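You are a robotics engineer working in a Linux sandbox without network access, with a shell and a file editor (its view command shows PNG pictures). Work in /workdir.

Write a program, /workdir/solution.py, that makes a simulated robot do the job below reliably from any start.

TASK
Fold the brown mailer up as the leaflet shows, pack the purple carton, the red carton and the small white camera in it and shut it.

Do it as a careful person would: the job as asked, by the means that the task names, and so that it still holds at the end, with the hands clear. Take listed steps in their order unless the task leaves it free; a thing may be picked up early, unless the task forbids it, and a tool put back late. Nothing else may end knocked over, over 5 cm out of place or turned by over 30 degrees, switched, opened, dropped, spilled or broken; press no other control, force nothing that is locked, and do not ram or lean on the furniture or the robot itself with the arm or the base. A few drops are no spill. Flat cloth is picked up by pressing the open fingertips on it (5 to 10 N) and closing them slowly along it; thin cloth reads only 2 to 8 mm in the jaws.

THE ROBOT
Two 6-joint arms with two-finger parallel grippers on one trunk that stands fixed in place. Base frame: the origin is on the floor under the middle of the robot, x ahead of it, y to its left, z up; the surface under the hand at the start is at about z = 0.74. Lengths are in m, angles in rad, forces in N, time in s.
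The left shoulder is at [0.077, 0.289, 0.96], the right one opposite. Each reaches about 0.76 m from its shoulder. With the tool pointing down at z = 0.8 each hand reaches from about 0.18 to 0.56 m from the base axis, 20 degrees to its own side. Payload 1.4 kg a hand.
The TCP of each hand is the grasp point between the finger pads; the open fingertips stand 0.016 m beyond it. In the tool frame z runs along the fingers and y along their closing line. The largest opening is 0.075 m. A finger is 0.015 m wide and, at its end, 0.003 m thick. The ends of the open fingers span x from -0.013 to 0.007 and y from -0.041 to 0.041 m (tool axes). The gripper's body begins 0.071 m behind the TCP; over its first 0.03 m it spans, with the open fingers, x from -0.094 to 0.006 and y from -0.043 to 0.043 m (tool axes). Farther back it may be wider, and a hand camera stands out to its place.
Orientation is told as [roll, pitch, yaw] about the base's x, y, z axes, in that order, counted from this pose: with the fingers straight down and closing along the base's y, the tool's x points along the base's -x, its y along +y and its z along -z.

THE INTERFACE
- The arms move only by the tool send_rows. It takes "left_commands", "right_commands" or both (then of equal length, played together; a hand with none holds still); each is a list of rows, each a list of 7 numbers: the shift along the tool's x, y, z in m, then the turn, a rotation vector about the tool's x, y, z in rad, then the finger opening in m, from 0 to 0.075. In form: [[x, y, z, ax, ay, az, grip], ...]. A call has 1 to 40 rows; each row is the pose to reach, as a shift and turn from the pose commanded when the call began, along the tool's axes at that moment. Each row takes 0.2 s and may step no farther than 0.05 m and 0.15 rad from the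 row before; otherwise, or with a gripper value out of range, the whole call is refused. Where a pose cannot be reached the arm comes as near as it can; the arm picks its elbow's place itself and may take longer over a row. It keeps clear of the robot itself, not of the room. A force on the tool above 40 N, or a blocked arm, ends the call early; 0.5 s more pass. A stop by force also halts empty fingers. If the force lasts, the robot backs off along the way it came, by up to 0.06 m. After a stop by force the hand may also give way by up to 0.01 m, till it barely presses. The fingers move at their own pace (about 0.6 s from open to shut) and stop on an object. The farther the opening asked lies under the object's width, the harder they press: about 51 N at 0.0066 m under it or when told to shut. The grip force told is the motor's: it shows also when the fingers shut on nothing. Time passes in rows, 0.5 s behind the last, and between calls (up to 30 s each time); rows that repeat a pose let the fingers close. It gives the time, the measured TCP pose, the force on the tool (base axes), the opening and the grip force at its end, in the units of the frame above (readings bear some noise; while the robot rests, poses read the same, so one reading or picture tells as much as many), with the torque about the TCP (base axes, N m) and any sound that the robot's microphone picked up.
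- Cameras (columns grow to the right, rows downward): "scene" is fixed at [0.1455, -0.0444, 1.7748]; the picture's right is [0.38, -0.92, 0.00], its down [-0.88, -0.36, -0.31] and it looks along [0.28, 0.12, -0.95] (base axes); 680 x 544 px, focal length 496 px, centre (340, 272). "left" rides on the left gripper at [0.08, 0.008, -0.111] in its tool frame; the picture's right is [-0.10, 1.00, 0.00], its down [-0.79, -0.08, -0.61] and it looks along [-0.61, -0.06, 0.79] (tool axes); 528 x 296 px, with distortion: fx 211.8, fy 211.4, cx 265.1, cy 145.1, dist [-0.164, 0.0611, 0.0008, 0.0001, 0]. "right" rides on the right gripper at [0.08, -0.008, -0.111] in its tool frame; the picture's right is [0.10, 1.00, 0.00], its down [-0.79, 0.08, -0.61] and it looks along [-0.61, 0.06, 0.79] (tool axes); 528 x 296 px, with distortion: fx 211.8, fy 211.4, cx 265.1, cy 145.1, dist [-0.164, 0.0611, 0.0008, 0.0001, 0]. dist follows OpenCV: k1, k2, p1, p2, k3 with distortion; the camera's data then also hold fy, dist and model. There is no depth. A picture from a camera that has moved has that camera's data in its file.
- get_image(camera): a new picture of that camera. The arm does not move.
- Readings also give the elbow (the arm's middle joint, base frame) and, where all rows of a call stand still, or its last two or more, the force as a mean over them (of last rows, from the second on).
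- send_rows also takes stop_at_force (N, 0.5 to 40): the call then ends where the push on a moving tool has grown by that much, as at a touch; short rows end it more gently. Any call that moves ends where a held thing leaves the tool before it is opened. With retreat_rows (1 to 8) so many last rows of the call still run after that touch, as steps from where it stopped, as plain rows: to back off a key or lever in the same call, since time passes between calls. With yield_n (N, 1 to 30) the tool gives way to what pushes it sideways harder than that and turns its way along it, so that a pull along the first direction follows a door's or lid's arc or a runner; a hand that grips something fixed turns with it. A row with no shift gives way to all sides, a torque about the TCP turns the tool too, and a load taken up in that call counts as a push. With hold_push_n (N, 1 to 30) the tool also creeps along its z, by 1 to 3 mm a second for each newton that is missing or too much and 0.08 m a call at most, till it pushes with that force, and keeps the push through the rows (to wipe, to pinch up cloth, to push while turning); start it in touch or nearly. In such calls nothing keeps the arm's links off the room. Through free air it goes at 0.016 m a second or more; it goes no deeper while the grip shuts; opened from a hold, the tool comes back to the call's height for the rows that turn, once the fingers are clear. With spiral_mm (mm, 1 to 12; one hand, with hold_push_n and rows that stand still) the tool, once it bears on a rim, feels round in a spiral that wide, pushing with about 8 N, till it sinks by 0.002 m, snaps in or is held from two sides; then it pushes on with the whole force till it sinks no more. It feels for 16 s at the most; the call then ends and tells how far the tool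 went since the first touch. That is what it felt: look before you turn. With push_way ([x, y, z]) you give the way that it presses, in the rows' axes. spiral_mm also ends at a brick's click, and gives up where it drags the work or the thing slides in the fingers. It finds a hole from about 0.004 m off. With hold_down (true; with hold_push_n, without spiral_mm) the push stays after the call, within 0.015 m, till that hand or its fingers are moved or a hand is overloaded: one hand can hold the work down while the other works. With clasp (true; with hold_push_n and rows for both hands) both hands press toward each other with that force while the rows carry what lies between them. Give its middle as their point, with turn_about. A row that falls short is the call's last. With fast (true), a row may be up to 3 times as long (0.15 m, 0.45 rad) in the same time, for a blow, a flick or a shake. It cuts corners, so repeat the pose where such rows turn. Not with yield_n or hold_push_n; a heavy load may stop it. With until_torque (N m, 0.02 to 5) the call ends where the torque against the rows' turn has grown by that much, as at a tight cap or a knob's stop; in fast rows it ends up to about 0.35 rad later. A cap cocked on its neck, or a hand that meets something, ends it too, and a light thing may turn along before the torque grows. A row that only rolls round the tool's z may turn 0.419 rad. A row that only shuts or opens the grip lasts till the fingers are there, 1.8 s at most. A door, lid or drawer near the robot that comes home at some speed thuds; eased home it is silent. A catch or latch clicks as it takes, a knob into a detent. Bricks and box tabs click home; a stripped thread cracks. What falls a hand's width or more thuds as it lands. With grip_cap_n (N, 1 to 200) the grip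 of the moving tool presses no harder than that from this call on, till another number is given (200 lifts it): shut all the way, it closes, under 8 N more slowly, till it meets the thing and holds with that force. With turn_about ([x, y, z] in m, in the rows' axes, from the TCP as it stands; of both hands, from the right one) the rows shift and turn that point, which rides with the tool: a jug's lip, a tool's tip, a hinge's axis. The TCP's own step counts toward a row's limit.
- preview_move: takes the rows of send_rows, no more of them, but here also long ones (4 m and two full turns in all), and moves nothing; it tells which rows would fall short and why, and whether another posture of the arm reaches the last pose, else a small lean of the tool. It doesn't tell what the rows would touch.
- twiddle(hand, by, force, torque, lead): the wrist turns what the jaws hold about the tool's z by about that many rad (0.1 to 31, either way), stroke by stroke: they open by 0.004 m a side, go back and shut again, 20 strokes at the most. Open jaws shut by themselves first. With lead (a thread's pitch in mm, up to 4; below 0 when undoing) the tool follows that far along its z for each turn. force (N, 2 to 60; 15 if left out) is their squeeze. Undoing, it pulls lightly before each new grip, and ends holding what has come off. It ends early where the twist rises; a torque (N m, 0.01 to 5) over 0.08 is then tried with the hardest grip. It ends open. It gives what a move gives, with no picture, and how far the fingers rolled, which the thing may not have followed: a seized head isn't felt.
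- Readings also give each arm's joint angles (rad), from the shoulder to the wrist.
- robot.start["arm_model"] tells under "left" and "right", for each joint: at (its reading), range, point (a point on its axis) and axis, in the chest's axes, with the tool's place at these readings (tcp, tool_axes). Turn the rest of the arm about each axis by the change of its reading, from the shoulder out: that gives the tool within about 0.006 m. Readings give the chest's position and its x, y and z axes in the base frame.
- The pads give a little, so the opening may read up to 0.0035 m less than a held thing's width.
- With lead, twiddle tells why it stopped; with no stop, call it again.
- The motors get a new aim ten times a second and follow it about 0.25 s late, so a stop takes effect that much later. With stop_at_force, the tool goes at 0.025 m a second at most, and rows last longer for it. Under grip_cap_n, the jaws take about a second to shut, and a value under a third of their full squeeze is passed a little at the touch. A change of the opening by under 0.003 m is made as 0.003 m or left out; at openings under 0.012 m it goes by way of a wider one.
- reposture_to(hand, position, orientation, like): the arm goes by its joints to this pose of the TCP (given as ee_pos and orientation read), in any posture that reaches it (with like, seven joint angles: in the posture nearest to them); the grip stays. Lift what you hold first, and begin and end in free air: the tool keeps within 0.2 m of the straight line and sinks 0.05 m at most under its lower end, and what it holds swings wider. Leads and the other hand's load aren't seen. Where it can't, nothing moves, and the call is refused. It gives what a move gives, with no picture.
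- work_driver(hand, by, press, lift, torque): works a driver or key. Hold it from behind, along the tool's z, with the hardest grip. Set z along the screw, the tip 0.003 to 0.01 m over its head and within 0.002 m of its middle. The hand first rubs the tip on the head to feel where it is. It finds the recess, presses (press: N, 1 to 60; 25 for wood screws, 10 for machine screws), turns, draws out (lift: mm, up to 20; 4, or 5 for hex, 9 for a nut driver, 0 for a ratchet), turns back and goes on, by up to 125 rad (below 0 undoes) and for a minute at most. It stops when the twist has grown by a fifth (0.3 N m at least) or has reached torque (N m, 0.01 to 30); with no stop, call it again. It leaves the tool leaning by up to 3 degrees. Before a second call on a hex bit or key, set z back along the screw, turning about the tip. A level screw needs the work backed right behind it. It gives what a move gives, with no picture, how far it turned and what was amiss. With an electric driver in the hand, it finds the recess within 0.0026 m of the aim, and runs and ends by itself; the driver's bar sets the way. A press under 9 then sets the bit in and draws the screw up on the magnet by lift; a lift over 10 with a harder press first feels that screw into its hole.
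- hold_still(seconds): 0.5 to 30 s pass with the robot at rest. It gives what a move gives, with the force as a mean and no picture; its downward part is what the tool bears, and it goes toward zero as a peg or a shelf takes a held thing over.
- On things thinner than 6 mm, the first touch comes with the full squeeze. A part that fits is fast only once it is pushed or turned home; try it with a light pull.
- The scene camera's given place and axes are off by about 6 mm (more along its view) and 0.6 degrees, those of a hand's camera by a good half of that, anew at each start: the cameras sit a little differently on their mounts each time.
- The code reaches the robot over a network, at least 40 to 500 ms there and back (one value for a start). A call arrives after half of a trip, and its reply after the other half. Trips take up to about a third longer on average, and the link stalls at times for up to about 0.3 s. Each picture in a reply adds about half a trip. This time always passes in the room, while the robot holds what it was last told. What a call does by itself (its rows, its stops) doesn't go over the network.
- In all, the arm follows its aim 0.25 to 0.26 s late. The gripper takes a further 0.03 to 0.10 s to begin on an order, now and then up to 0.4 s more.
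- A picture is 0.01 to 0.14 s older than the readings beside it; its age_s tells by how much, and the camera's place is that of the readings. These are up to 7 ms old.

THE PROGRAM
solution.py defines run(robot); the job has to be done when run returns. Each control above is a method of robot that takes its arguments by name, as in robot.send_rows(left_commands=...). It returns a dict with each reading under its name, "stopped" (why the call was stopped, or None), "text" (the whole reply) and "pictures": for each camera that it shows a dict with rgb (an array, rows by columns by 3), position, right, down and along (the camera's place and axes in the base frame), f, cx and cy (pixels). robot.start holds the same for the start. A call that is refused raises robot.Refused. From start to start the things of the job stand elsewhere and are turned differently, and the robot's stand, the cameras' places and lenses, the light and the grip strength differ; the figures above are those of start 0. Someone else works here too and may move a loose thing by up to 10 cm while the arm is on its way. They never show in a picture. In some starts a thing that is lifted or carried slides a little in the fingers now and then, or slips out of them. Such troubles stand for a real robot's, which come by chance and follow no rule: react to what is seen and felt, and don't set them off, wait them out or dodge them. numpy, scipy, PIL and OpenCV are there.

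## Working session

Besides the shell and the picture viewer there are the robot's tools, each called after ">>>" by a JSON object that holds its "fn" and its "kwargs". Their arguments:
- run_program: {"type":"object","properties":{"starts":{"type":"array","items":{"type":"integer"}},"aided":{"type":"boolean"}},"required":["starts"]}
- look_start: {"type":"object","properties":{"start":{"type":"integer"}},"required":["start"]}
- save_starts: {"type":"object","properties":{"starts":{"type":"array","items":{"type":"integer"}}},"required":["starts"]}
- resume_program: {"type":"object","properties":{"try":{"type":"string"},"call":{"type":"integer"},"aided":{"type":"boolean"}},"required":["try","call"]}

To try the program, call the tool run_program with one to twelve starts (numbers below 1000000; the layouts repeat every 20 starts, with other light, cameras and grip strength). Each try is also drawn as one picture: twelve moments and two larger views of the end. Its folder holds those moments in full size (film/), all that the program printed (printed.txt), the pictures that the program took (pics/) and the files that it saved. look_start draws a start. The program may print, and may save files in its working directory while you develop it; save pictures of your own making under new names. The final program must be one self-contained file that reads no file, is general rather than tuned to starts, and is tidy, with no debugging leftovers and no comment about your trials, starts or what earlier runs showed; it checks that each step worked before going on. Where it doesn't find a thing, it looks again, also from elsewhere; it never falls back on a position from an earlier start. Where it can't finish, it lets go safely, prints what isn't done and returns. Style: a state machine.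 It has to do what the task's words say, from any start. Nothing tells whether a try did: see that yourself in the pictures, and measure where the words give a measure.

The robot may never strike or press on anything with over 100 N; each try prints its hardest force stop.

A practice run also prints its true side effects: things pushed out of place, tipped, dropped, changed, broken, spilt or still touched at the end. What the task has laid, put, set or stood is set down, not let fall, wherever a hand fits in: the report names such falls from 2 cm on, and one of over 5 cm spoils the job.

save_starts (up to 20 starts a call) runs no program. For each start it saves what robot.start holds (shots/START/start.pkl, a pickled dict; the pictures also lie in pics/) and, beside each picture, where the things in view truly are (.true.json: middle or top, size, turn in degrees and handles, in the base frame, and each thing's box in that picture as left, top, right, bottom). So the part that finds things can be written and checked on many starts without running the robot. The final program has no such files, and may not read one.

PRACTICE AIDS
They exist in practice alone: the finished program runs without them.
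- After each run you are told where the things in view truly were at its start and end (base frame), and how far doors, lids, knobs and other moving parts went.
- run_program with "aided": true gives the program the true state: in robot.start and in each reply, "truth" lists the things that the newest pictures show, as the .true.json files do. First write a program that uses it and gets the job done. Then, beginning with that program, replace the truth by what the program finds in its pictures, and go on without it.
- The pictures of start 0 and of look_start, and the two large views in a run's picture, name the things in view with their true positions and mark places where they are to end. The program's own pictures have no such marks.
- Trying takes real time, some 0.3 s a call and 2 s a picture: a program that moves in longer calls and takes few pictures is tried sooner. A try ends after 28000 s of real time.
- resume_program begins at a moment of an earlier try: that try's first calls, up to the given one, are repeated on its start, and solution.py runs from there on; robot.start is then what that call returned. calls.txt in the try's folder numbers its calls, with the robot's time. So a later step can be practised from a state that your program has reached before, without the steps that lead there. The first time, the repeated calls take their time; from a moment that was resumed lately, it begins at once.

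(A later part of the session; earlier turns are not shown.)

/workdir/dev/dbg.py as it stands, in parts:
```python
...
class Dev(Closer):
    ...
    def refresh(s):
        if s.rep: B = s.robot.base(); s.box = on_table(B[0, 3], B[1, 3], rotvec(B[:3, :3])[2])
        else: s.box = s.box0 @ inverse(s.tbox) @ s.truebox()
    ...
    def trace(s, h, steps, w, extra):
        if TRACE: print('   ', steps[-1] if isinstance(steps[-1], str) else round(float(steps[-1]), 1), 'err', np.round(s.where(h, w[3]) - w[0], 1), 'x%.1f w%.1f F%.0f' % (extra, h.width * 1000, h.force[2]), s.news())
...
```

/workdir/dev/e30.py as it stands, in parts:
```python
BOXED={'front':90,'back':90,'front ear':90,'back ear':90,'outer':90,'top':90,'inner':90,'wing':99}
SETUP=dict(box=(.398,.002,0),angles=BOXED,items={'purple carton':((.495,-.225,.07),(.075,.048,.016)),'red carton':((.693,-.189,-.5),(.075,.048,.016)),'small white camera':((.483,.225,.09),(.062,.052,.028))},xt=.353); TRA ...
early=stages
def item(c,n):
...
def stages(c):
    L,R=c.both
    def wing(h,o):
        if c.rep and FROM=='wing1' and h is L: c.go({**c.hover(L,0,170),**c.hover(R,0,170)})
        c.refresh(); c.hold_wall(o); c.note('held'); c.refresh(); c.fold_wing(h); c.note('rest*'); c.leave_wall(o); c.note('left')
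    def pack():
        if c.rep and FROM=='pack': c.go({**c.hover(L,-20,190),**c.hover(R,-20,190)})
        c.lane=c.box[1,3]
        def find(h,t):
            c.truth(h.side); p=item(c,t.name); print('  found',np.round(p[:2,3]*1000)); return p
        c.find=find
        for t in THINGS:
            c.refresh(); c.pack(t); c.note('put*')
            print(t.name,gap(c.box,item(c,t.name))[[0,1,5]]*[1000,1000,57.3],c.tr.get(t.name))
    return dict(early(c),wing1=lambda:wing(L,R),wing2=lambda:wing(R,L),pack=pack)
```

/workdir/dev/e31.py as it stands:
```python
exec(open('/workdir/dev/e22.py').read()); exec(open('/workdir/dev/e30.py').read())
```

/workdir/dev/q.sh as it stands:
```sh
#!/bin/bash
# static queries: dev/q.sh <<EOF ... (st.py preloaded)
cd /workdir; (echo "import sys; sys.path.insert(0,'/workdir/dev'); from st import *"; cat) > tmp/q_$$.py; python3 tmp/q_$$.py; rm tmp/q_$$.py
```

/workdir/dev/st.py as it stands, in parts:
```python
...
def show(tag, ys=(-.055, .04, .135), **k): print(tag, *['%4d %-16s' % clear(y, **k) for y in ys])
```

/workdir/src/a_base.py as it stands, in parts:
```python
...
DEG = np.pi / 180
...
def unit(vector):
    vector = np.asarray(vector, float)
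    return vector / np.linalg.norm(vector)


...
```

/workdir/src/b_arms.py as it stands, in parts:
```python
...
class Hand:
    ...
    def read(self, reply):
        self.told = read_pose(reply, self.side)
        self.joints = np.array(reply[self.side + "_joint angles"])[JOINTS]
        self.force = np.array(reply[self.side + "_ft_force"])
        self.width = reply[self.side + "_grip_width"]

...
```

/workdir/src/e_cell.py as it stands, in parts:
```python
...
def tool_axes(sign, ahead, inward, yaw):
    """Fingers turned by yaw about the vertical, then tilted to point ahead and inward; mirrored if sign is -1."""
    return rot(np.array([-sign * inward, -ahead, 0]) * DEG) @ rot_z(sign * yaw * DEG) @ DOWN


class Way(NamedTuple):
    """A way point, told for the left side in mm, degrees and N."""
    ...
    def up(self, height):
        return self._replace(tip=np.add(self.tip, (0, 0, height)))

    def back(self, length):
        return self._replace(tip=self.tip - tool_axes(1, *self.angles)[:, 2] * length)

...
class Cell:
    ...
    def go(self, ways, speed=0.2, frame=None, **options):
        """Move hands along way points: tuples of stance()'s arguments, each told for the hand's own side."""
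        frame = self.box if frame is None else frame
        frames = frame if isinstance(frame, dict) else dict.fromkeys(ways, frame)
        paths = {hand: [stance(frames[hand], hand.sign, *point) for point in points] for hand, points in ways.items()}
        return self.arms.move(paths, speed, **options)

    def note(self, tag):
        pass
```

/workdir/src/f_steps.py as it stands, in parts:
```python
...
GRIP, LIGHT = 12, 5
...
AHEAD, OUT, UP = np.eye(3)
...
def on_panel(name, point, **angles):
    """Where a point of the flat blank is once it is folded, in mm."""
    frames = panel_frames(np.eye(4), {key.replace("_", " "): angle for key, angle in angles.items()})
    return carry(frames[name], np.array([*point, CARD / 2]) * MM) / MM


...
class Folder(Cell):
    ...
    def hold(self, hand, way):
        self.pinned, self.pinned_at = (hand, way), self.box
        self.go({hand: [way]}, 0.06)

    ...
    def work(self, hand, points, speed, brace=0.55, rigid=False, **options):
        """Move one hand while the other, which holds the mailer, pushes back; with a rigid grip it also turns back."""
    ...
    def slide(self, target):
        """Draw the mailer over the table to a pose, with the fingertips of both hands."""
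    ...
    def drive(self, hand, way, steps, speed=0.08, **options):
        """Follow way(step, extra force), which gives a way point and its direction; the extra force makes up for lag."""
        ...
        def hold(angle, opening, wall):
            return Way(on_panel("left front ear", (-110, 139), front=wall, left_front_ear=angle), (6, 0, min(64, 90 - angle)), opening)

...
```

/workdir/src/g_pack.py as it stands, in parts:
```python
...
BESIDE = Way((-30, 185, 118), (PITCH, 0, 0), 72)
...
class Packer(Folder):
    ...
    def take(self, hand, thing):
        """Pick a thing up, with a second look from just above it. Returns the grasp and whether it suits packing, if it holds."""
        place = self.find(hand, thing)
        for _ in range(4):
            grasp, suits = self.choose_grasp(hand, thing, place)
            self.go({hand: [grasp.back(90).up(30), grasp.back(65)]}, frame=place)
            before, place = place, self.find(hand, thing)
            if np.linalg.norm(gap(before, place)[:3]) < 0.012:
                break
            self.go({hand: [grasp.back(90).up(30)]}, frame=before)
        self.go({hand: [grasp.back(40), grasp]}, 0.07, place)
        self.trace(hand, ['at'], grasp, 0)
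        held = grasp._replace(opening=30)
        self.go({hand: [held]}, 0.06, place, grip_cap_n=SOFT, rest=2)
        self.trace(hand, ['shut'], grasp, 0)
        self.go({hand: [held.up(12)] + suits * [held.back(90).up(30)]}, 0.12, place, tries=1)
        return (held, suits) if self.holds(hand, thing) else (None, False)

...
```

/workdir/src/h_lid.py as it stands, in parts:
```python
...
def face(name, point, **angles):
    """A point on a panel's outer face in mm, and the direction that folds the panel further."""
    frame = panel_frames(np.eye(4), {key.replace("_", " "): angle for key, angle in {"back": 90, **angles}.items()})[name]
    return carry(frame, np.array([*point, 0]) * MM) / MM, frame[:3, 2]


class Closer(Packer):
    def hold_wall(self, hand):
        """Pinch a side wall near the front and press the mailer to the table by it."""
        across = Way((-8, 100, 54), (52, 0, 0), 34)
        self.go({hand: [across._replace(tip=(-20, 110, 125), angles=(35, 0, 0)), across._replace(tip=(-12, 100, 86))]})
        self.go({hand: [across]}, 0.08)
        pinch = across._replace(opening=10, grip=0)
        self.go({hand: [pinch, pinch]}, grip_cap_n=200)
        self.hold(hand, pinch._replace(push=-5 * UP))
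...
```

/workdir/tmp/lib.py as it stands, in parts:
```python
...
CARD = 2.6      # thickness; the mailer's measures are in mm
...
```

View /workdir/tmp/a.png

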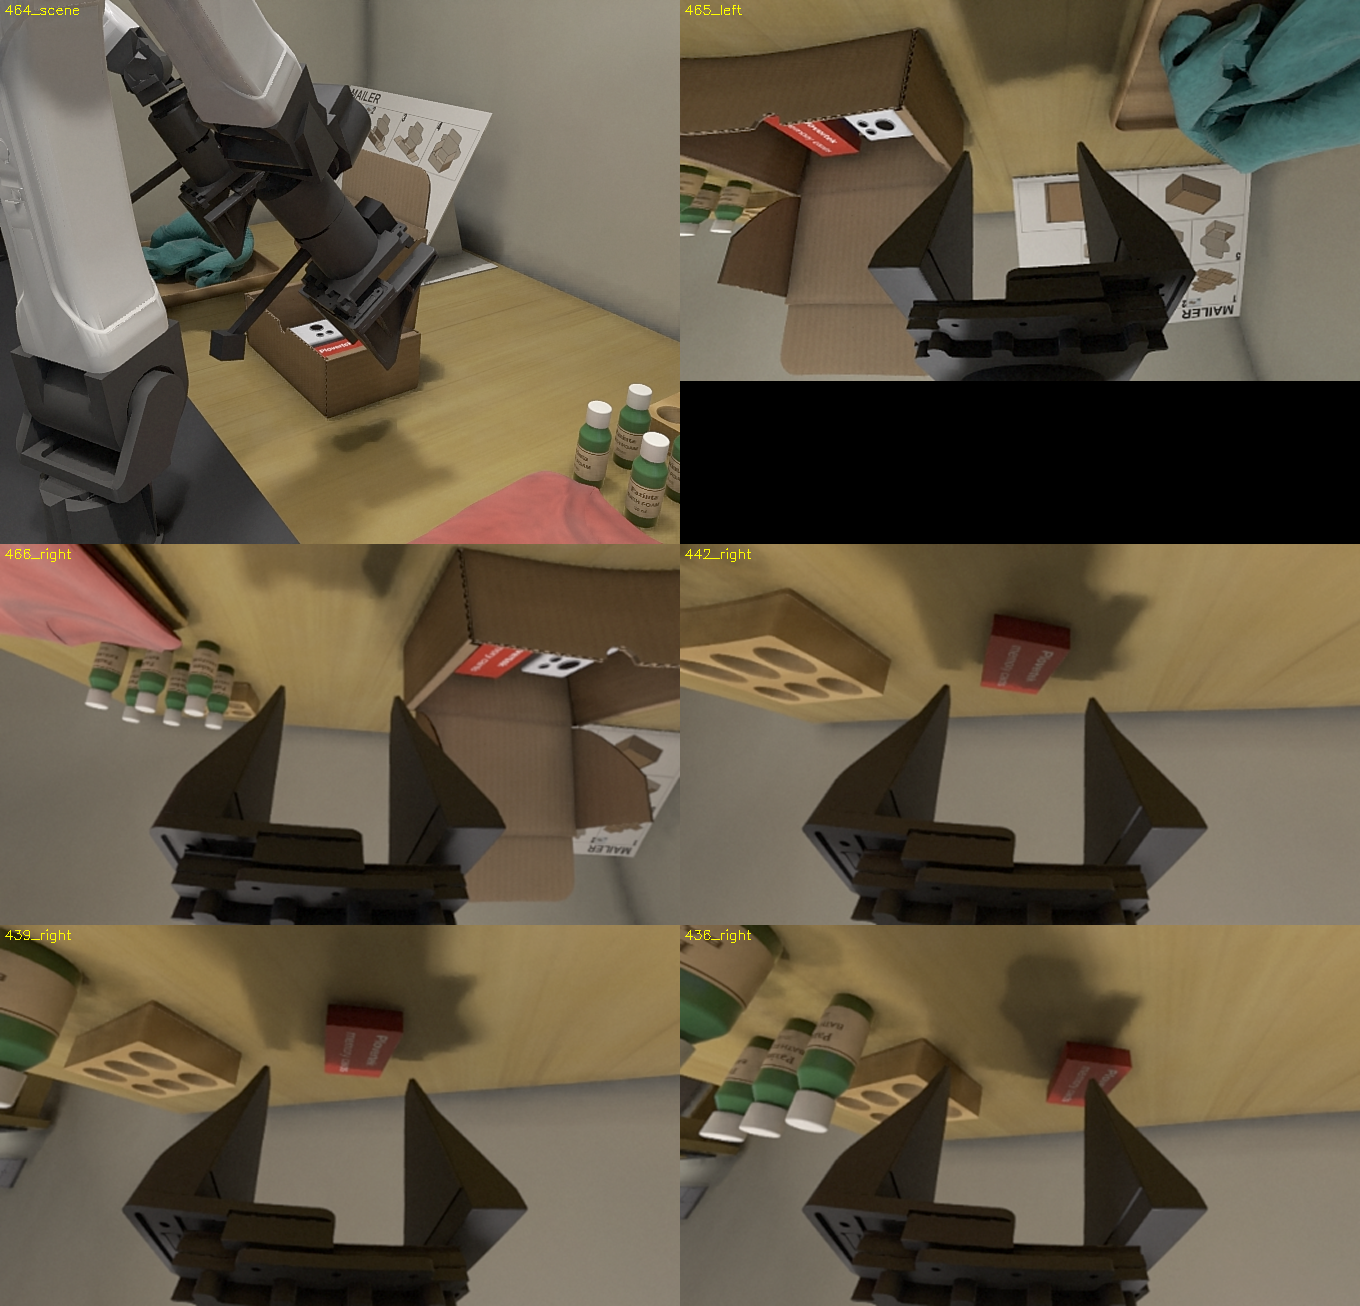

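```bash
cd /workdir
sed -i 's/grip_cap_n=SOFT, rest=2/grip_cap_n=SOFT, rest=4/' src/g_pack.py
cat >> src/h_lid.py <<'E'

    def back_up(self, hand):
        """Stand the closed fingers on the table behind the back wall, so that the mailer cannot slide."""
        stand = Way((70, 22, 5), (3, 48, 0))
        self.go({hand: [((20, 190, 125), (20, 25, 0)), ((95, 170, 105), (12, 40, 0)), ((88, 80, 50), (6, 48, 0)), stand._replace(tip=(78, 22, 12))]})
        self.go({hand: [stand._replace(tip=(69, 22, 11))]}, 0.06)
        self.hold(hand, stand._replace(push=-8 * UP))

    def tuck_in(self, hand):
        """Buckle the tuck flap by its edge, then draw the lid down by it till it is behind the front wall."""

        def way(step, extra=0.0):
            lid, tuck, tilt, lid_torque, tuck_torque = (np.interp(step, range(len(TUCK)), column) for column in TUCK.T)
            hinges = [on_panel("lid", (u, -25), back=90, lid=lid) for u in (132.5, 252)]
            angles = (tilt * np.cos(SLANT * DEG), tilt * np.sin(SLANT * DEG), -SLANT)
            x, _, z = tool_axes(1, *angles).T
            edge = on_panel("tuck", (317, -25), back=90, lid=lid, tuck=tuck)
            point, onward = face("tuck", (285, -25), lid=lid, tuck=tuck)
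            share = np.clip((lid + tuck - 70) / 20, 0, 1)
            contact = edge + share * (point - edge)
            tip = (1 - share) * (edge + 36 * z - 8 * x) + share * (point - 6 * onward - 18 * OUT)
            push = np.linalg.lstsq([np.cross(contact - hinge, OUT) for hinge in hinges], [lid_torque, tuck_torque], rcond=0.01)[0]
            direction = unit(hinges[0] - contact)
            return Way(tip, angles, push=push + extra * direction, twist=np.cross(contact - tip, push)), direction

        first = way(0)[0]
        self.go({hand: [((-60, 150, 190), (50, 25, -25)), first._replace(tip=(-20, 40, 285)), first.up(14)]})
        self.work(hand, [first], 0.06)
        self.trace(hand, ['on'], first, 0)
        self.drive(hand, way, np.arange(0.5, len(TUCK) - 0.9, 0.5), 0.06, brace=0.8)
        self.note("in*")
        last = way(len(TUCK) - 1)[0]._replace(push=(0, 0, 0), twist=(0, 0, 0))
        self.work(hand, [last, last._replace(tip=last.tip + (-25, 15, 12))], 0.06)
        self.note("free*")
E
python3 - <<'E'
p='/workdir/src/h_lid.py'; s=open(p).read()
s=s.replace("class Closer",'''# The way into the mailer: angles of lid and tuck flap, the fingers' tilt, and the torques in N mm at the two creases.
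TUCK = np.array([(-3, 0, 78, 0, 0), (8, 5, 78, 200, 110), (12, 16, 78, 260, 240), (10, 35, 78, 200, 255), (8, 55, 78, 150, 255),
                 (8, 75, 78, 150, 255), (12, 92, 72, 230, 255), (22, 105, 66, 270, 255), (36, 114, 60, 270, 255),
                 (50, 119, 58, 270, 255), (60, 119, 58, 270, 255), (68, 116, 58, 270, 230)])
SLANT = 30      # the hand comes from its own side, clear of the robot's shelf


class Closer''')
open(p,'w').write(s)
p='/workdir/dev/e30.py'; s=open(p).read()
s=s.replace("STOP='pack'; FROM='pack'","STOP='tuck'; FROM='tuck'").replace("'wing':99}","'wing':92}")
s=s.replace("    return dict(early","""    def tuck():
        if c.rep: c.go({L:[BESIDE],R:[BESIDE]})
        h,o=(L,R) if c.box[1,3]<.04 else (R,L)
        h,o=(o,h) if SWAP else (h,o)
        c.refresh(); c.back_up(o); c.note('backed*'); c.refresh(); c.tuck_in(h)
    return dict(early""").replace("pack=pack)","pack=pack,tuck=tuck)").replace("early=stages","early=stages; SWAP=0")
open(p,'w').write(s)
E
dev/q.sh <<'E'
A={'front':90,'back':90,'front ear':90,'back ear':90,'outer':90,'top':90,'inner':90,'wing':92}
ys=(-.135,-.055,0,.055,.135)
sl=lambda t,s=30:(t*np.cos(s*DEG),t*np.sin(s*DEG),-s)
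for x in (.385,.41):
  for tip,ang in [((70,22,5),(3,48,0)),((95,170,105),(12,40,0)),((88,80,50),(6,48,0)),((95,-43,258),sl(78)),((-20,40,285),sl(78)),((20,-43,195),sl(78)),((-52,-43,88),sl(58)),((-75,-28,100),sl(58))]:
    show(f'{x} {tip} {np.round(ang)}'.ljust(40),ys,L=(tip,ang),x=x)
E
```

```text
0.385 (70, 22, 5) [ 3 48  0]               20 lrail~table        20 lrail~table        20 lrail~table        20 lrail~table        20 lrail~table     
0.385 (95, 170, 105) [12 40  0]            56 lcam~teal          56 lcam~teal          56 lcam~teal          56 lcam~teal          56 lcam~teal       
0.385 (88, 80, 50) [ 6 48  0]              54 lrail~leaflet      54 lrail~leaflet      54 lrail~leaflet      54 lrail~leaflet      54 lrail~leaflet   
0.385 (95, -43, 258) [ 68.  39. -30.]     104 lfin+~leaflet     104 lfin+~leaflet     104 lfin+~leaflet     104 lfin+~leaflet     104 lfin+~leaflet   
0.385 (-20, 40, 285) [ 68.  39. -30.]      88 lcam~shelf         88 lcam~shelf         88 lcam~shelf         76 l j3               62 l j3            
0.385 (20, -43, 195) [ 68.  39. -30.]      70 lcam~shelf         70 lcam~shelf         70 lcam~shelf         70 lcam~shelf         47 l j3            
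0.385 (-52, -43, 88) [ 50.  29. -30.]      -8 lcam~shelf         -8 lcam~shelf         -8 lcam~shelf         -8 lcam~shelf         -8 lcam~shelf      
0.385 (-75, -28, 100) [ 50.  29. -30.]     -8 lbrk~shelf         -8 lbrk~shelf         -8 lbrk~shelf         -8 lbrk~shelf         -8 lbrk~shelf      
0.41 (70, 22, 5) [ 3 48  0]                20 lrail~table        20 lrail~table        20 lrail~table        20 lrail~table        20 lrail~table     
0.41 (95, 170, 105) [12 40  0]             53 lj4~leaflet        56 lcam~teal          56 lcam~teal          55 lfore~leaflet      56 lcam~teal       
0.41 (88, 80, 50) [ 6 48  0]               33 lrail~leaflet      33 lrail~leaflet      33 lrail~leaflet      33 lrail~leaflet      33 lrail~leaflet   
0.41 (95, -43, 258) [ 68.  39. -30.]       92 lfin+~leaflet      92 lfin+~leaflet      92 lfin+~leaflet      92 lfin+~leaflet      92 lfin+~leaflet   
0.41 (-20, 40, 285) [ 68.  39. -30.]       88 lcam~shelf         88 lcam~shelf         88 lcam~shelf         86 l j3               71 l j3            
0.41 (20, -43, 195) [ 68.  39. -30.]       95 lcam~shelf         95 lcam~shelf         95 lcam~shelf         95 lcam~shelf         63 l j3            
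0.41 (-52, -43, 88) [ 50.  29. -30.]       12 lcam~shelf         12 lcam~shelf         12 lcam~shelf         12 lcam~shelf         12 lcam~shelf      
0.41 (-75, -28, 100) [ 50.  29. -30.]      -8 lcam~shelf         -8 lcam~shelf         -8 lcam~shelf         -8 lcam~shelf         -8 lcam~shelf      
```

```bash
cd /workdir; python3 - <<'E'
p='/workdir/src/h_lid.py'; s=open(p).read()
s=s.replace("SLANT = 30 ","SLANT = 50 ").replace("(u, -25)","(u, 0)").replace("(317, -25)","(317, -8)").replace("(285, -25)","(285, -45)").replace("36 * z - 8 * x","49 * z - 8 * x").replace(" - 18 * OUT","")
s=s.replace("(36, 114, 60,","(36, 114, 63,").replace("119, 58,","119, 62,").replace("116, 58,","116, 62,").replace("(-25, 15, 12)","(-20, 22, 14)").replace("(50, 25, -25)), first._replace(tip=(-20, 40, 285))","(45, 30, -25)), first._replace(tip=(0, 40, 285))")
open(p,'w').write(s)
E
cat > dev/f.sh <<'E'
#!/bin/bash
# replica output filter
sed 's/[LR]\(tip\|fin\)[+-]\/[a-z ]*\(carton\|camera\):[0-9]*//g; s/[lr][FB]E\/[a-z]*:[0-9]*//g; s/  */ /g' | cut -c1-${1:-200}
E
chmod +x dev/f.sh; sed -i "s/VIEWS=((200,35),)/VIEWS=((250,20),)/" dev/e30.py; timeout 550 python3 dev/rep.py e31 0.002,x=.398,items=None | dev/f.sh
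```

```text
== 0.002,x=.398,items=None
-- tuck
backed* box 393 3 z-0 yaw -2 | | Rrail/lid:1 Rtip+/table:10
 on err [0.1 0. 1.1] x0.0 w0.0 F4 box 393 3 z-0 yaw -2 | | Rtip+/table:10 Lfin-/tuck:0
 1.0 err [-1.2 -0.5 0.2] x0.1 w0.1 F12 box 393 3 z-0 yaw -2 | back=92 lid=8[0..8] tuck=3 | Rtip+/table:10 Lfin-/tuck:11
 2.0 err [-2.2 -0.8 -0.5] x0.1 w0.3 F13 box 393 3 z-0 yaw -2 | lid=14[8..14] tuck=11[3..11] | Rtip+/table:10 Lfin-/tuck:13
 3.0 err [ 3.5 -0.7 8.9] x1.1 w0.1 F8 box 394 2 z-0 yaw -2 | lid=16 | Rtip+/table:10 Lfin-/tuck:13
 4.0 err [ 9.4 -0.6 25.5] x3.4 w0.1 F15 box 394 2 z-0 yaw -2 | | Rtip+/table:10 Lfin-/tuck:9
 5.0 err [-15.6 25.7 -65.7] x1.9 w0.1 F6 box 394 7 z-0 yaw -2 | back=92 lid=52[17..52] tuck=23[11..55] | Rtip+/table:10 Lfin-/tuck:15 Rfin-/back:4 Lrail/tuck:1 Lfin-/lid:3
 6.0 err [-14.3 37.1 -66.4] x0.4 w-0.0 F-3 box 389 14 z1 yaw -2 | lid=56[52..58] | Rtip+/table:10 Lfin-/lid:2 Ltip-/lid:2
 7.0 err [ -4.6 33.4 -46.6] x-1.1 w-0.0 F-3 box 381 11 z1 yaw -3 | | Rtip+/table:10 Ltip-/lid:2 Lfin-/lid:2
 8.0 err [ 7.1 25.6 -23.5] x-2.0 w-0.1 F7 box 371 6 z-0 yaw -4 | | Rtip+/table:9 Ltip-/lid:3 Lfin-/lid:2
 9.0 err [17.8 18.2 -3.5] x-2.0 w-0.1 F9 box 370 2 z-0 yaw -4 | lid=60 | Rtip+/table:9 Ltip-/lid:4 Lfin-/lid:4 Lbrk/tuck:7
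 10.0 err [24.9 13.5 9.5] x-2.0 w-0.0 F10 box 374 -3 z-0 yaw -4 | lid=65[60..65] | Rtip+/table:10 Ltip-/lid:2 Lfin-/lid:2 Lbrk/tuck:2 Rcam/rwing:2
 11.0 err [30.6 11.2 19.7] x-2.0 w-0.1 F11 box 377 -6 z-0 yaw -4 | lid=69[65..69] | Rtip+/table:10 Ltip-/lid:6 Lfin-/lid:2 Lbrk/tuck:5 Rcam/rwing:3
in* box 377 -6 z-0 yaw -4 | | 
free* box 341 2 z0 yaw -4 | lid=62[62..69] | Rtip+/table:10 Ltip-/lid:5 Lbrk/tuck:4 Rcam/rwing:3 Lfin-/lid:2
```

View /workdir/tmp/a.png

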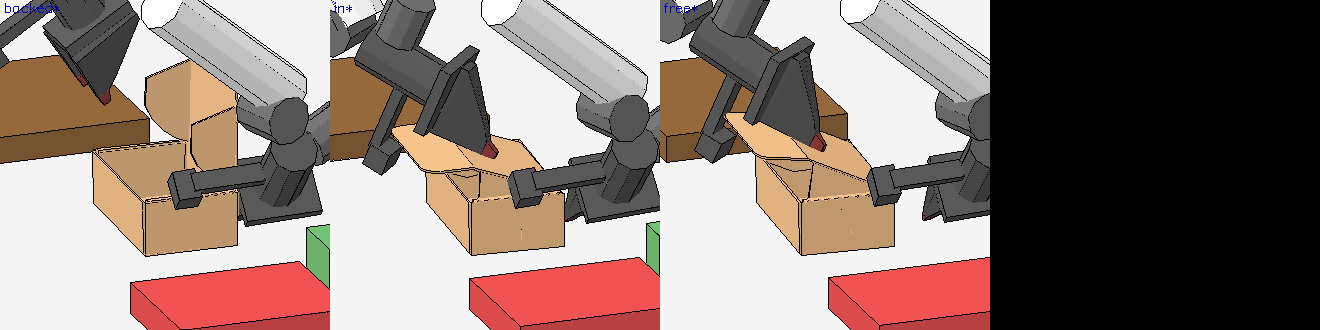

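```bash
cd /workdir
python3 - <<'E'
p='/workdir/src/h_lid.py'; s=open(p).read()
a=s.index("# The way into the mailer"); b=s.index("class Closer")
s=s[:a]+'''# The tuck flap's way into the mailer: the lid's angle and its own, the fingers' tilt and opening, and the lid's torque in N mm.
TUCK = np.array([(20, 0, 20, 0, 230), (17, 20, 37, 0, 150), (11, 45, 56, 0, 80), (6, 76, 82, 0, 80), (8, 84, 80, 32, 150),
                 (13, 95, 70, 45, 240), (23, 106, 58, 45, 270), (36, 114, 50, 45, 270), (46, 118, 48, 0, 270),
                 (58, 119, 50, 0, 270), (68, 116, 52, 0, 270)])


'''+s[b:]
s=s[:s.index("    def tuck_in")]+'''    def tuck_in(self, hand):
        """Pinch the tuck flap and turn it down, then draw the lid along by it with one fingertip till it is behind the front wall."""

        def way(step, extra=0.0):
            lid, tuck, ahead, opening, lid_torque = (np.interp(step, range(len(TUCK)), column) for column in TUCK.T)
            point, onward = face("tuck", (286, -30), lid=lid, tuck=tuck)
            levers = [np.cross(point - on_panel("lid", (u, -30), back=90, lid=lid), OUT) for u in (132.5, 252)]
            tuck_torque = 255 * min(1, tuck / 16)
            if step <= 3:
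                push = (lid_torque - tuck_torque) / 120 * face("lid", (252, 0), lid=lid)[1] - 2 * UP
                return Way(point + onward * CARD / 2, (ahead, 0, -90), push=push, twist=(push @ levers[1] - tuck_torque) * OUT), 0 * UP
            push = np.linalg.lstsq(levers, [lid_torque, tuck_torque], rcond=None)[0]
            return Way(point - onward, (ahead, 0, -90), opening, 1, push + extra * onward), onward

        pinch = way(0)[0]._replace(push=(0, 0, 0), twist=(0, 0, 0))
        astride = pinch._replace(tip=(52, -30, 226), opening=60)
        self.go({hand: [((-20, 150, 200), (30, 5, -40), 60), astride._replace(tip=(20, 60, 280)), astride.back(58), astride]})
        self.work(hand, [pinch._replace(tip=(28, -30, 222), opening=24), pinch], 0.06, grip_cap_n=GRIP, rest=2)
        self.trace(hand, ['pinched'], pinch, 0)
        self.drive(hand, way, np.arange(0.5, len(TUCK) - 0.9, 0.5), 0.08, brace=0.8)
        self.note("in*")
        last = way(len(TUCK) - 1)[0]._replace(push=(0, 0, 0))
        self.work(hand, [last, last._replace(tip=last.tip + (-25, 0, 18))], 0.06)
        self.note("free*")
'''
open(p,'w').write(s)
E
dev/q.sh <<'E'
ys=(-.135,-.055,0,.055,.135)
for x in (.385,.41):
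  for tip,ang in [((-20,150,200),(30,5,-40)),((20,60,280),(20,0,-90)),((32,-30,281),(20,0,-90)),((32,-30,281),(35,0,-90)),((52,-30,226),(20,0,-90)),((8,-30,216),(20,0,-90)),((15,-30,196),(82,0,-90)),((-8,-30,160),(58,0,-90)),((-50,-30,85),(52,0,-90)),((-75,-30,103),(52,0,-90))]:
    show(f'{x} {tip} {np.round(ang)}'.ljust(40),ys,L=(tip,ang),x=x)
E
```

```text
0.385 (-20, 150, 200) [ 30   5 -40]       126 lfin-~shelf       126 lfin-~shelf       126 lfin-~shelf       126 lfin-~shelf       126 lfin-~shelf     
0.385 (20, 60, 280) [ 20   0 -90]         -99 left no IK        -12 l j4               25 l j4               44 l j4               60 l j4            
0.385 (32, -30, 281) [ 20   0 -90]        -99 left no IK        -99 left no IK        -99 left no IK         -1 l j4               39 l j4            
0.385 (32, -30, 281) [ 35   0 -90]        -99 left no IK        -99 left no IK         47 l j4               81 l j4              111 l j4            
0.385 (52, -30, 226) [ 20   0 -90]        -99 left no IK        -99 left no IK        -20 l j4               48 l j4               81 l j4            
0.385 (8, -30, 216) [ 20   0 -90]         -99 left no IK        -99 left no IK         36 l j4               68 l j4               95 l j4            
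0.385 (15, -30, 196) [ 82   0 -90]         48 l j5               57 lcyl~shelf         57 lcyl~shelf         57 lcyl~shelf         57 lcyl~shelf      
0.385 (-8, -30, 160) [ 58   0 -90]         65 lcyl~shelf         65 lcyl~shelf         65 lcyl~shelf         65 lcyl~shelf         65 lcyl~shelf      
0.385 (-50, -30, 85) [ 52   0 -90]         40 lcyl~shelf         40 lcyl~shelf         40 lcyl~shelf         40 lcyl~shelf         40 lcyl~shelf      
0.385 (-75, -30, 103) [ 52   0 -90]        30 lrail~shelf        30 lrail~shelf        30 lrail~shelf        30 lrail~shelf        30 lrail~shelf     
0.41 (-20, 150, 200) [ 30   5 -40]        132 l j4              133 lcam~shelf        133 lcam~shelf        133 lcam~shelf        133 lcam~shelf      
0.41 (20, 60, 280) [ 20   0 -90]          -99 left no IK        -99 left no IK         18 l j4               40 l j4               59 l j4            
0.41 (32, -30, 281) [ 20   0 -90]         -99 left no IK        -99 left no IK        -99 left no IK        -24 l j4               33 l j4            
0.41 (32, -30, 281) [ 35   0 -90]         -99 left no IK        -99 left no IK         39 l j4               80 l j4              112 l j4            
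0.41 (52, -30, 226) [ 20   0 -90]         -99 left no IK        -99 left no IK        -99 left no IK         35 l j4               76 l j4            
0.41 (8, -30, 216) [ 20   0 -90]          -99 left no IK        -99 left no IK         23 l j4               63 l j4               92 l j4            
0.41 (15, -30, 196) [ 82   0 -90]          56 l j5               57 lcyl~shelf         57 lcyl~shelf         57 lcyl~shelf         57 lcyl~shelf      
0.41 (-8, -30, 160) [ 58   0 -90]          65 lcyl~shelf         65 lcyl~shelf         65 lcyl~shelf         65 lcyl~shelf         65 lcyl~shelf      
0.41 (-50, -30, 85) [ 52   0 -90]          55 lcyl~shelf         55 lcyl~shelf         55 lcyl~shelf         55 lcyl~shelf         55 lcyl~shelf      
0.41 (-75, -30, 103) [ 52   0 -90]         53 lrail~shelf        53 lrail~shelf        53 lrail~shelf        53 lrail~shelf        53 lrail~shelf     
```

```bash
cd /workdir; dev/q.sh <<'E'
ys=(-.055,0,.055,.135)
for x in (.385,.41):
  for tip,ang in [((55,-30,268),(45,0,-90)),((55,-30,268),(55,0,-90)),((82,-30,245),(45,0,-90)),((82,-30,245),(55,0,-90)),((82,-30,245),(62,0,-90)),((20,-30,230),(45,0,-90)),((-38,-30,190),(40,0,-90))]:
    show(f'{x} {tip} {np.round(ang)}'.ljust(40),ys,L=(tip,ang,60,1),x=x)
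E
```

```text
0.385 (55, -30, 268) [ 45   0 -90]         90 l j4              131 l j4              141 lfin+~leaflet     141 lfin+~leaflet   
0.385 (55, -30, 268) [ 55   0 -90]        131 l j5              137 l j5              137 lrail~shelf       137 lrail~shelf     
0.385 (82, -30, 245) [ 45   0 -90]        108 l j4              135 lfin+~leaflet     135 lfin+~leaflet     135 lfin+~leaflet   
0.385 (82, -30, 245) [ 55   0 -90]        131 lcyl~shelf        131 lcyl~shelf        131 lcyl~shelf        131 lcyl~shelf      
0.385 (82, -30, 245) [ 62   0 -90]        116 lcyl~shelf        116 lcyl~shelf        116 lcyl~shelf        116 lcyl~shelf      
0.385 (20, -30, 230) [ 45   0 -90]        107 lfin-~shelf       107 lfin-~shelf       107 lfin-~shelf       107 lfin-~shelf     
0.385 (-38, -30, 190) [ 40   0 -90]        86 lrail~shelf        86 lrail~shelf        86 lrail~shelf        86 lrail~shelf     
0.41 (55, -30, 268) [ 45   0 -90]          87 l j4              133 l j4              135 lfin+~leaflet     135 lfin+~leaflet   
0.41 (55, -30, 268) [ 55   0 -90]         136 lfin+~leaflet     136 lfin+~leaflet     136 lfin+~leaflet     136 lfin+~leaflet   
0.41 (82, -30, 245) [ 45   0 -90]         102 l j4              135 lfin+~leaflet     135 lfin+~leaflet     135 lfin+~leaflet   
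0.41 (82, -30, 245) [ 55   0 -90]         131 lcyl~shelf        131 lcyl~shelf        131 lcyl~shelf        131 lcyl~shelf      
0.41 (82, -30, 245) [ 62   0 -90]         116 lcyl~shelf        116 lcyl~shelf        116 lcyl~shelf        116 lcyl~shelf      
0.41 (20, -30, 230) [ 45   0 -90]         122 l j4              129 lrail~shelf       129 lrail~shelf       129 lrail~shelf     
0.41 (-38, -30, 190) [ 40   0 -90]         75 lfin-~shelf        75 lfin-~shelf        75 lfin-~shelf        75 lfin-~shelf     
```

```bash
cd /workdir; python3 - <<'E'
p='/workdir/src/h_lid.py'; s=open(p).read()
a=s.index("TUCK = np.array"); b=s.index("class Closer")
s=s[:a]+'''TUCK = np.array([(40, 0, 40, 0, 230), (32, 22, 54, 0, 100), (19, 52, 71, 0, 0), (6, 82, 88, 0, -30), (8, 88, 84, 32, 40),
                 (13, 97, 72, 45, 100), (23, 107, 58, 45, 170), (36, 114, 50, 45, 240), (46, 118, 48, 0, 270),
                 (58, 119, 50, 0, 270), (68, 116, 52, 0, 270)])


'''+s[b:]
a=s.index("        pinch = way(0)"); b=s.index("        self.trace(hand, ['pinched']")
s=s[:a]+'''        def hook(lid, opening, gap=0, force=0):
            axes = tool_axes(1, 40, 0, -90)
            edge = on_panel("tuck", (317, -30), back=90, lid=lid)
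            return Way(edge + axes @ (0, gap + CARD / 2, 30), (40, 0, -90), opening, 1, -force * axes[:, 1])

        astride = hook(-5, 70, 14)
        pinch = way(0)[0]._replace(push=(0, 0, 0), twist=(0, 0, 0))
        self.go({hand: [((-20, 150, 200), (35, 5, -40), 70), astride.back(75)._replace(tip=(10, 50, 290)), astride.back(60), astride]})
        self.work(hand, [hook(0, 66, 0, 2), hook(20, 50, 0, 2), hook(38, 20, 0, 1.5), pinch], 0.08, grip_cap_n=GRIP, rest=2)
'''+s[b:]
open(p,'w').write(s)
E
timeout 550 python3 dev/rep.py e31 0.002,x=.398,items=None | dev/f.sh
```

```text
== 0.002,x=.398,items=None
-- tuck
backed* box 393 3 z-0 yaw -2 | | Rrail/lid:1 Rtip+/table:10
 pinched err [ 2.3 -1.5 -0.4] x0.0 w2.9 F1 box 388 6 z19 yaw -0 | back=92 lid=19[0..19] tuck=2 | Rtip+/table:10 Lfin+/tuck:5 base/rBE:3 Rcam/router:7 Ltip-/lid:5 Lfin-/tuck:2 Ltip+/lid:3 Ltip+/tuck:2 
 1.0 err [-3.2 -0.9 -7.1] x0.0 w4.5 F1 box 403 5 z21 yaw -2 | lid=22 tuck=9[2..9] | Rtip+/table:9 Ltip+/lid:3 Ltip-/lid:7 Ltip+/tuck:2 Lfin+/tuck:2 Rcam/router:2 Rfin+/back:2
 2.0 err [-4.4 -2.6 -3.1] x0.0 w9.9 F6 box 403 4 z18 yaw -3 | back=89 tuck=33[9..33] | Rtip+/table:14 Rfin+/back:3 Ltip+/lid:2 Ltip-/lid:15 Ltip+/tuck:4 Lfin+/tuck:4 Rcam/router:1 Rfin-/back:8
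 3.0 err [-0.5 -2.9 -2.5] x0.0 w13.9 F6 box 401 3 z9 yaw -2 | lid=20 tuck=62[33..62] | Rtip+/table:12 Rfin-/back:5 Ltip-/lid:17 Ltip+/tuck:5 Lfin+/tuck:3 Rtip-/back:2
 4.0 err [ 1.1 0.8 -13.1] x-1.5 w32.6 F1 box 401 6 z-0 yaw -2 | back=92 lid=28[17..28] tuck=53[50..62] | Rtip+/table:14 Rtip-/back:3 Rfin-/back:3 Ltip-/lid:15 Ltip+/tuck:3 Lfin+/tuck:4 Rrail/router:2
 5.0 err [ 2.1 0.6 -10.6] x-2.0 w45.4 F-0 box 401 6 z-0 yaw -2 | lid=34[28..34] tuck=35[35..53] | Rtip+/table:10 Lfin+/tuck:4 Rrail/router:2 Rfin-/back:1 Ltip+/tuck:2
 6.0 err [ 0.1 -0.4 -14.4] x-2.0 w45.3 F-2 box 401 6 z-0 yaw -2 | lid=46[34..46] tuck=28[28..35] | Rtip+/table:9 Ltip+/tuck:2 Lfin+/tuck:1 Ltip+/lid:2
 7.0 err [ 2.3 0.5 -11.2] x-2.0 w45.3 F3 box 400 7 z-0 yaw -3 | lid=57[46..57] | Rtip+/table:9 Ltip+/lid:4
 8.0 err [9.8 0. 6.4] x-2.0 w4.2 F5 box 395 8 z-0 yaw -1 | lid=58 tuck=-7[-11..28] | Rtip+/table:9 Ltip+/lid:7 Lfin-/tuck:3 Ltip-/lid:2 Ltip-/tuck:1
 9.0 err [15.5 -1.6 26. ] x-2.0 w3.2 F11 box 395 7 z-0 yaw 0 | back=92 lid=57 tuck=-3[-7..-3] | Rtip+/table:9 Ltip+/lid:15 Ltip-/lid:2 Ltip-/tuck:1 Lfin-/tuck:3
 10.0 err [16.3 -2.4 33.1] x-2.0 w4.2 F12 box 395 7 z-0 yaw 1 | lid=65[57..65] tuck=-8[-8..-3] | Rtip+/table:9 Ltip+/lid:15 Ltip-/lid:2 Ltip-/tuck:1 Lfin-/tuck:3 Rrail/router:7 Rfin+/back:1
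in* box 395 7 z-0 yaw 1 | | 
free* box 361 8 z-0 yaw 0 | lid=57[57..65] tuck=-1[-8..-1] | Rtip+/table:9 Rfin+/back:1 Ltip+/lid:15 Ltip-/lid:2 Ltip-/tuck:1 Lfin-/tuck:3 Rrail/router:2
```

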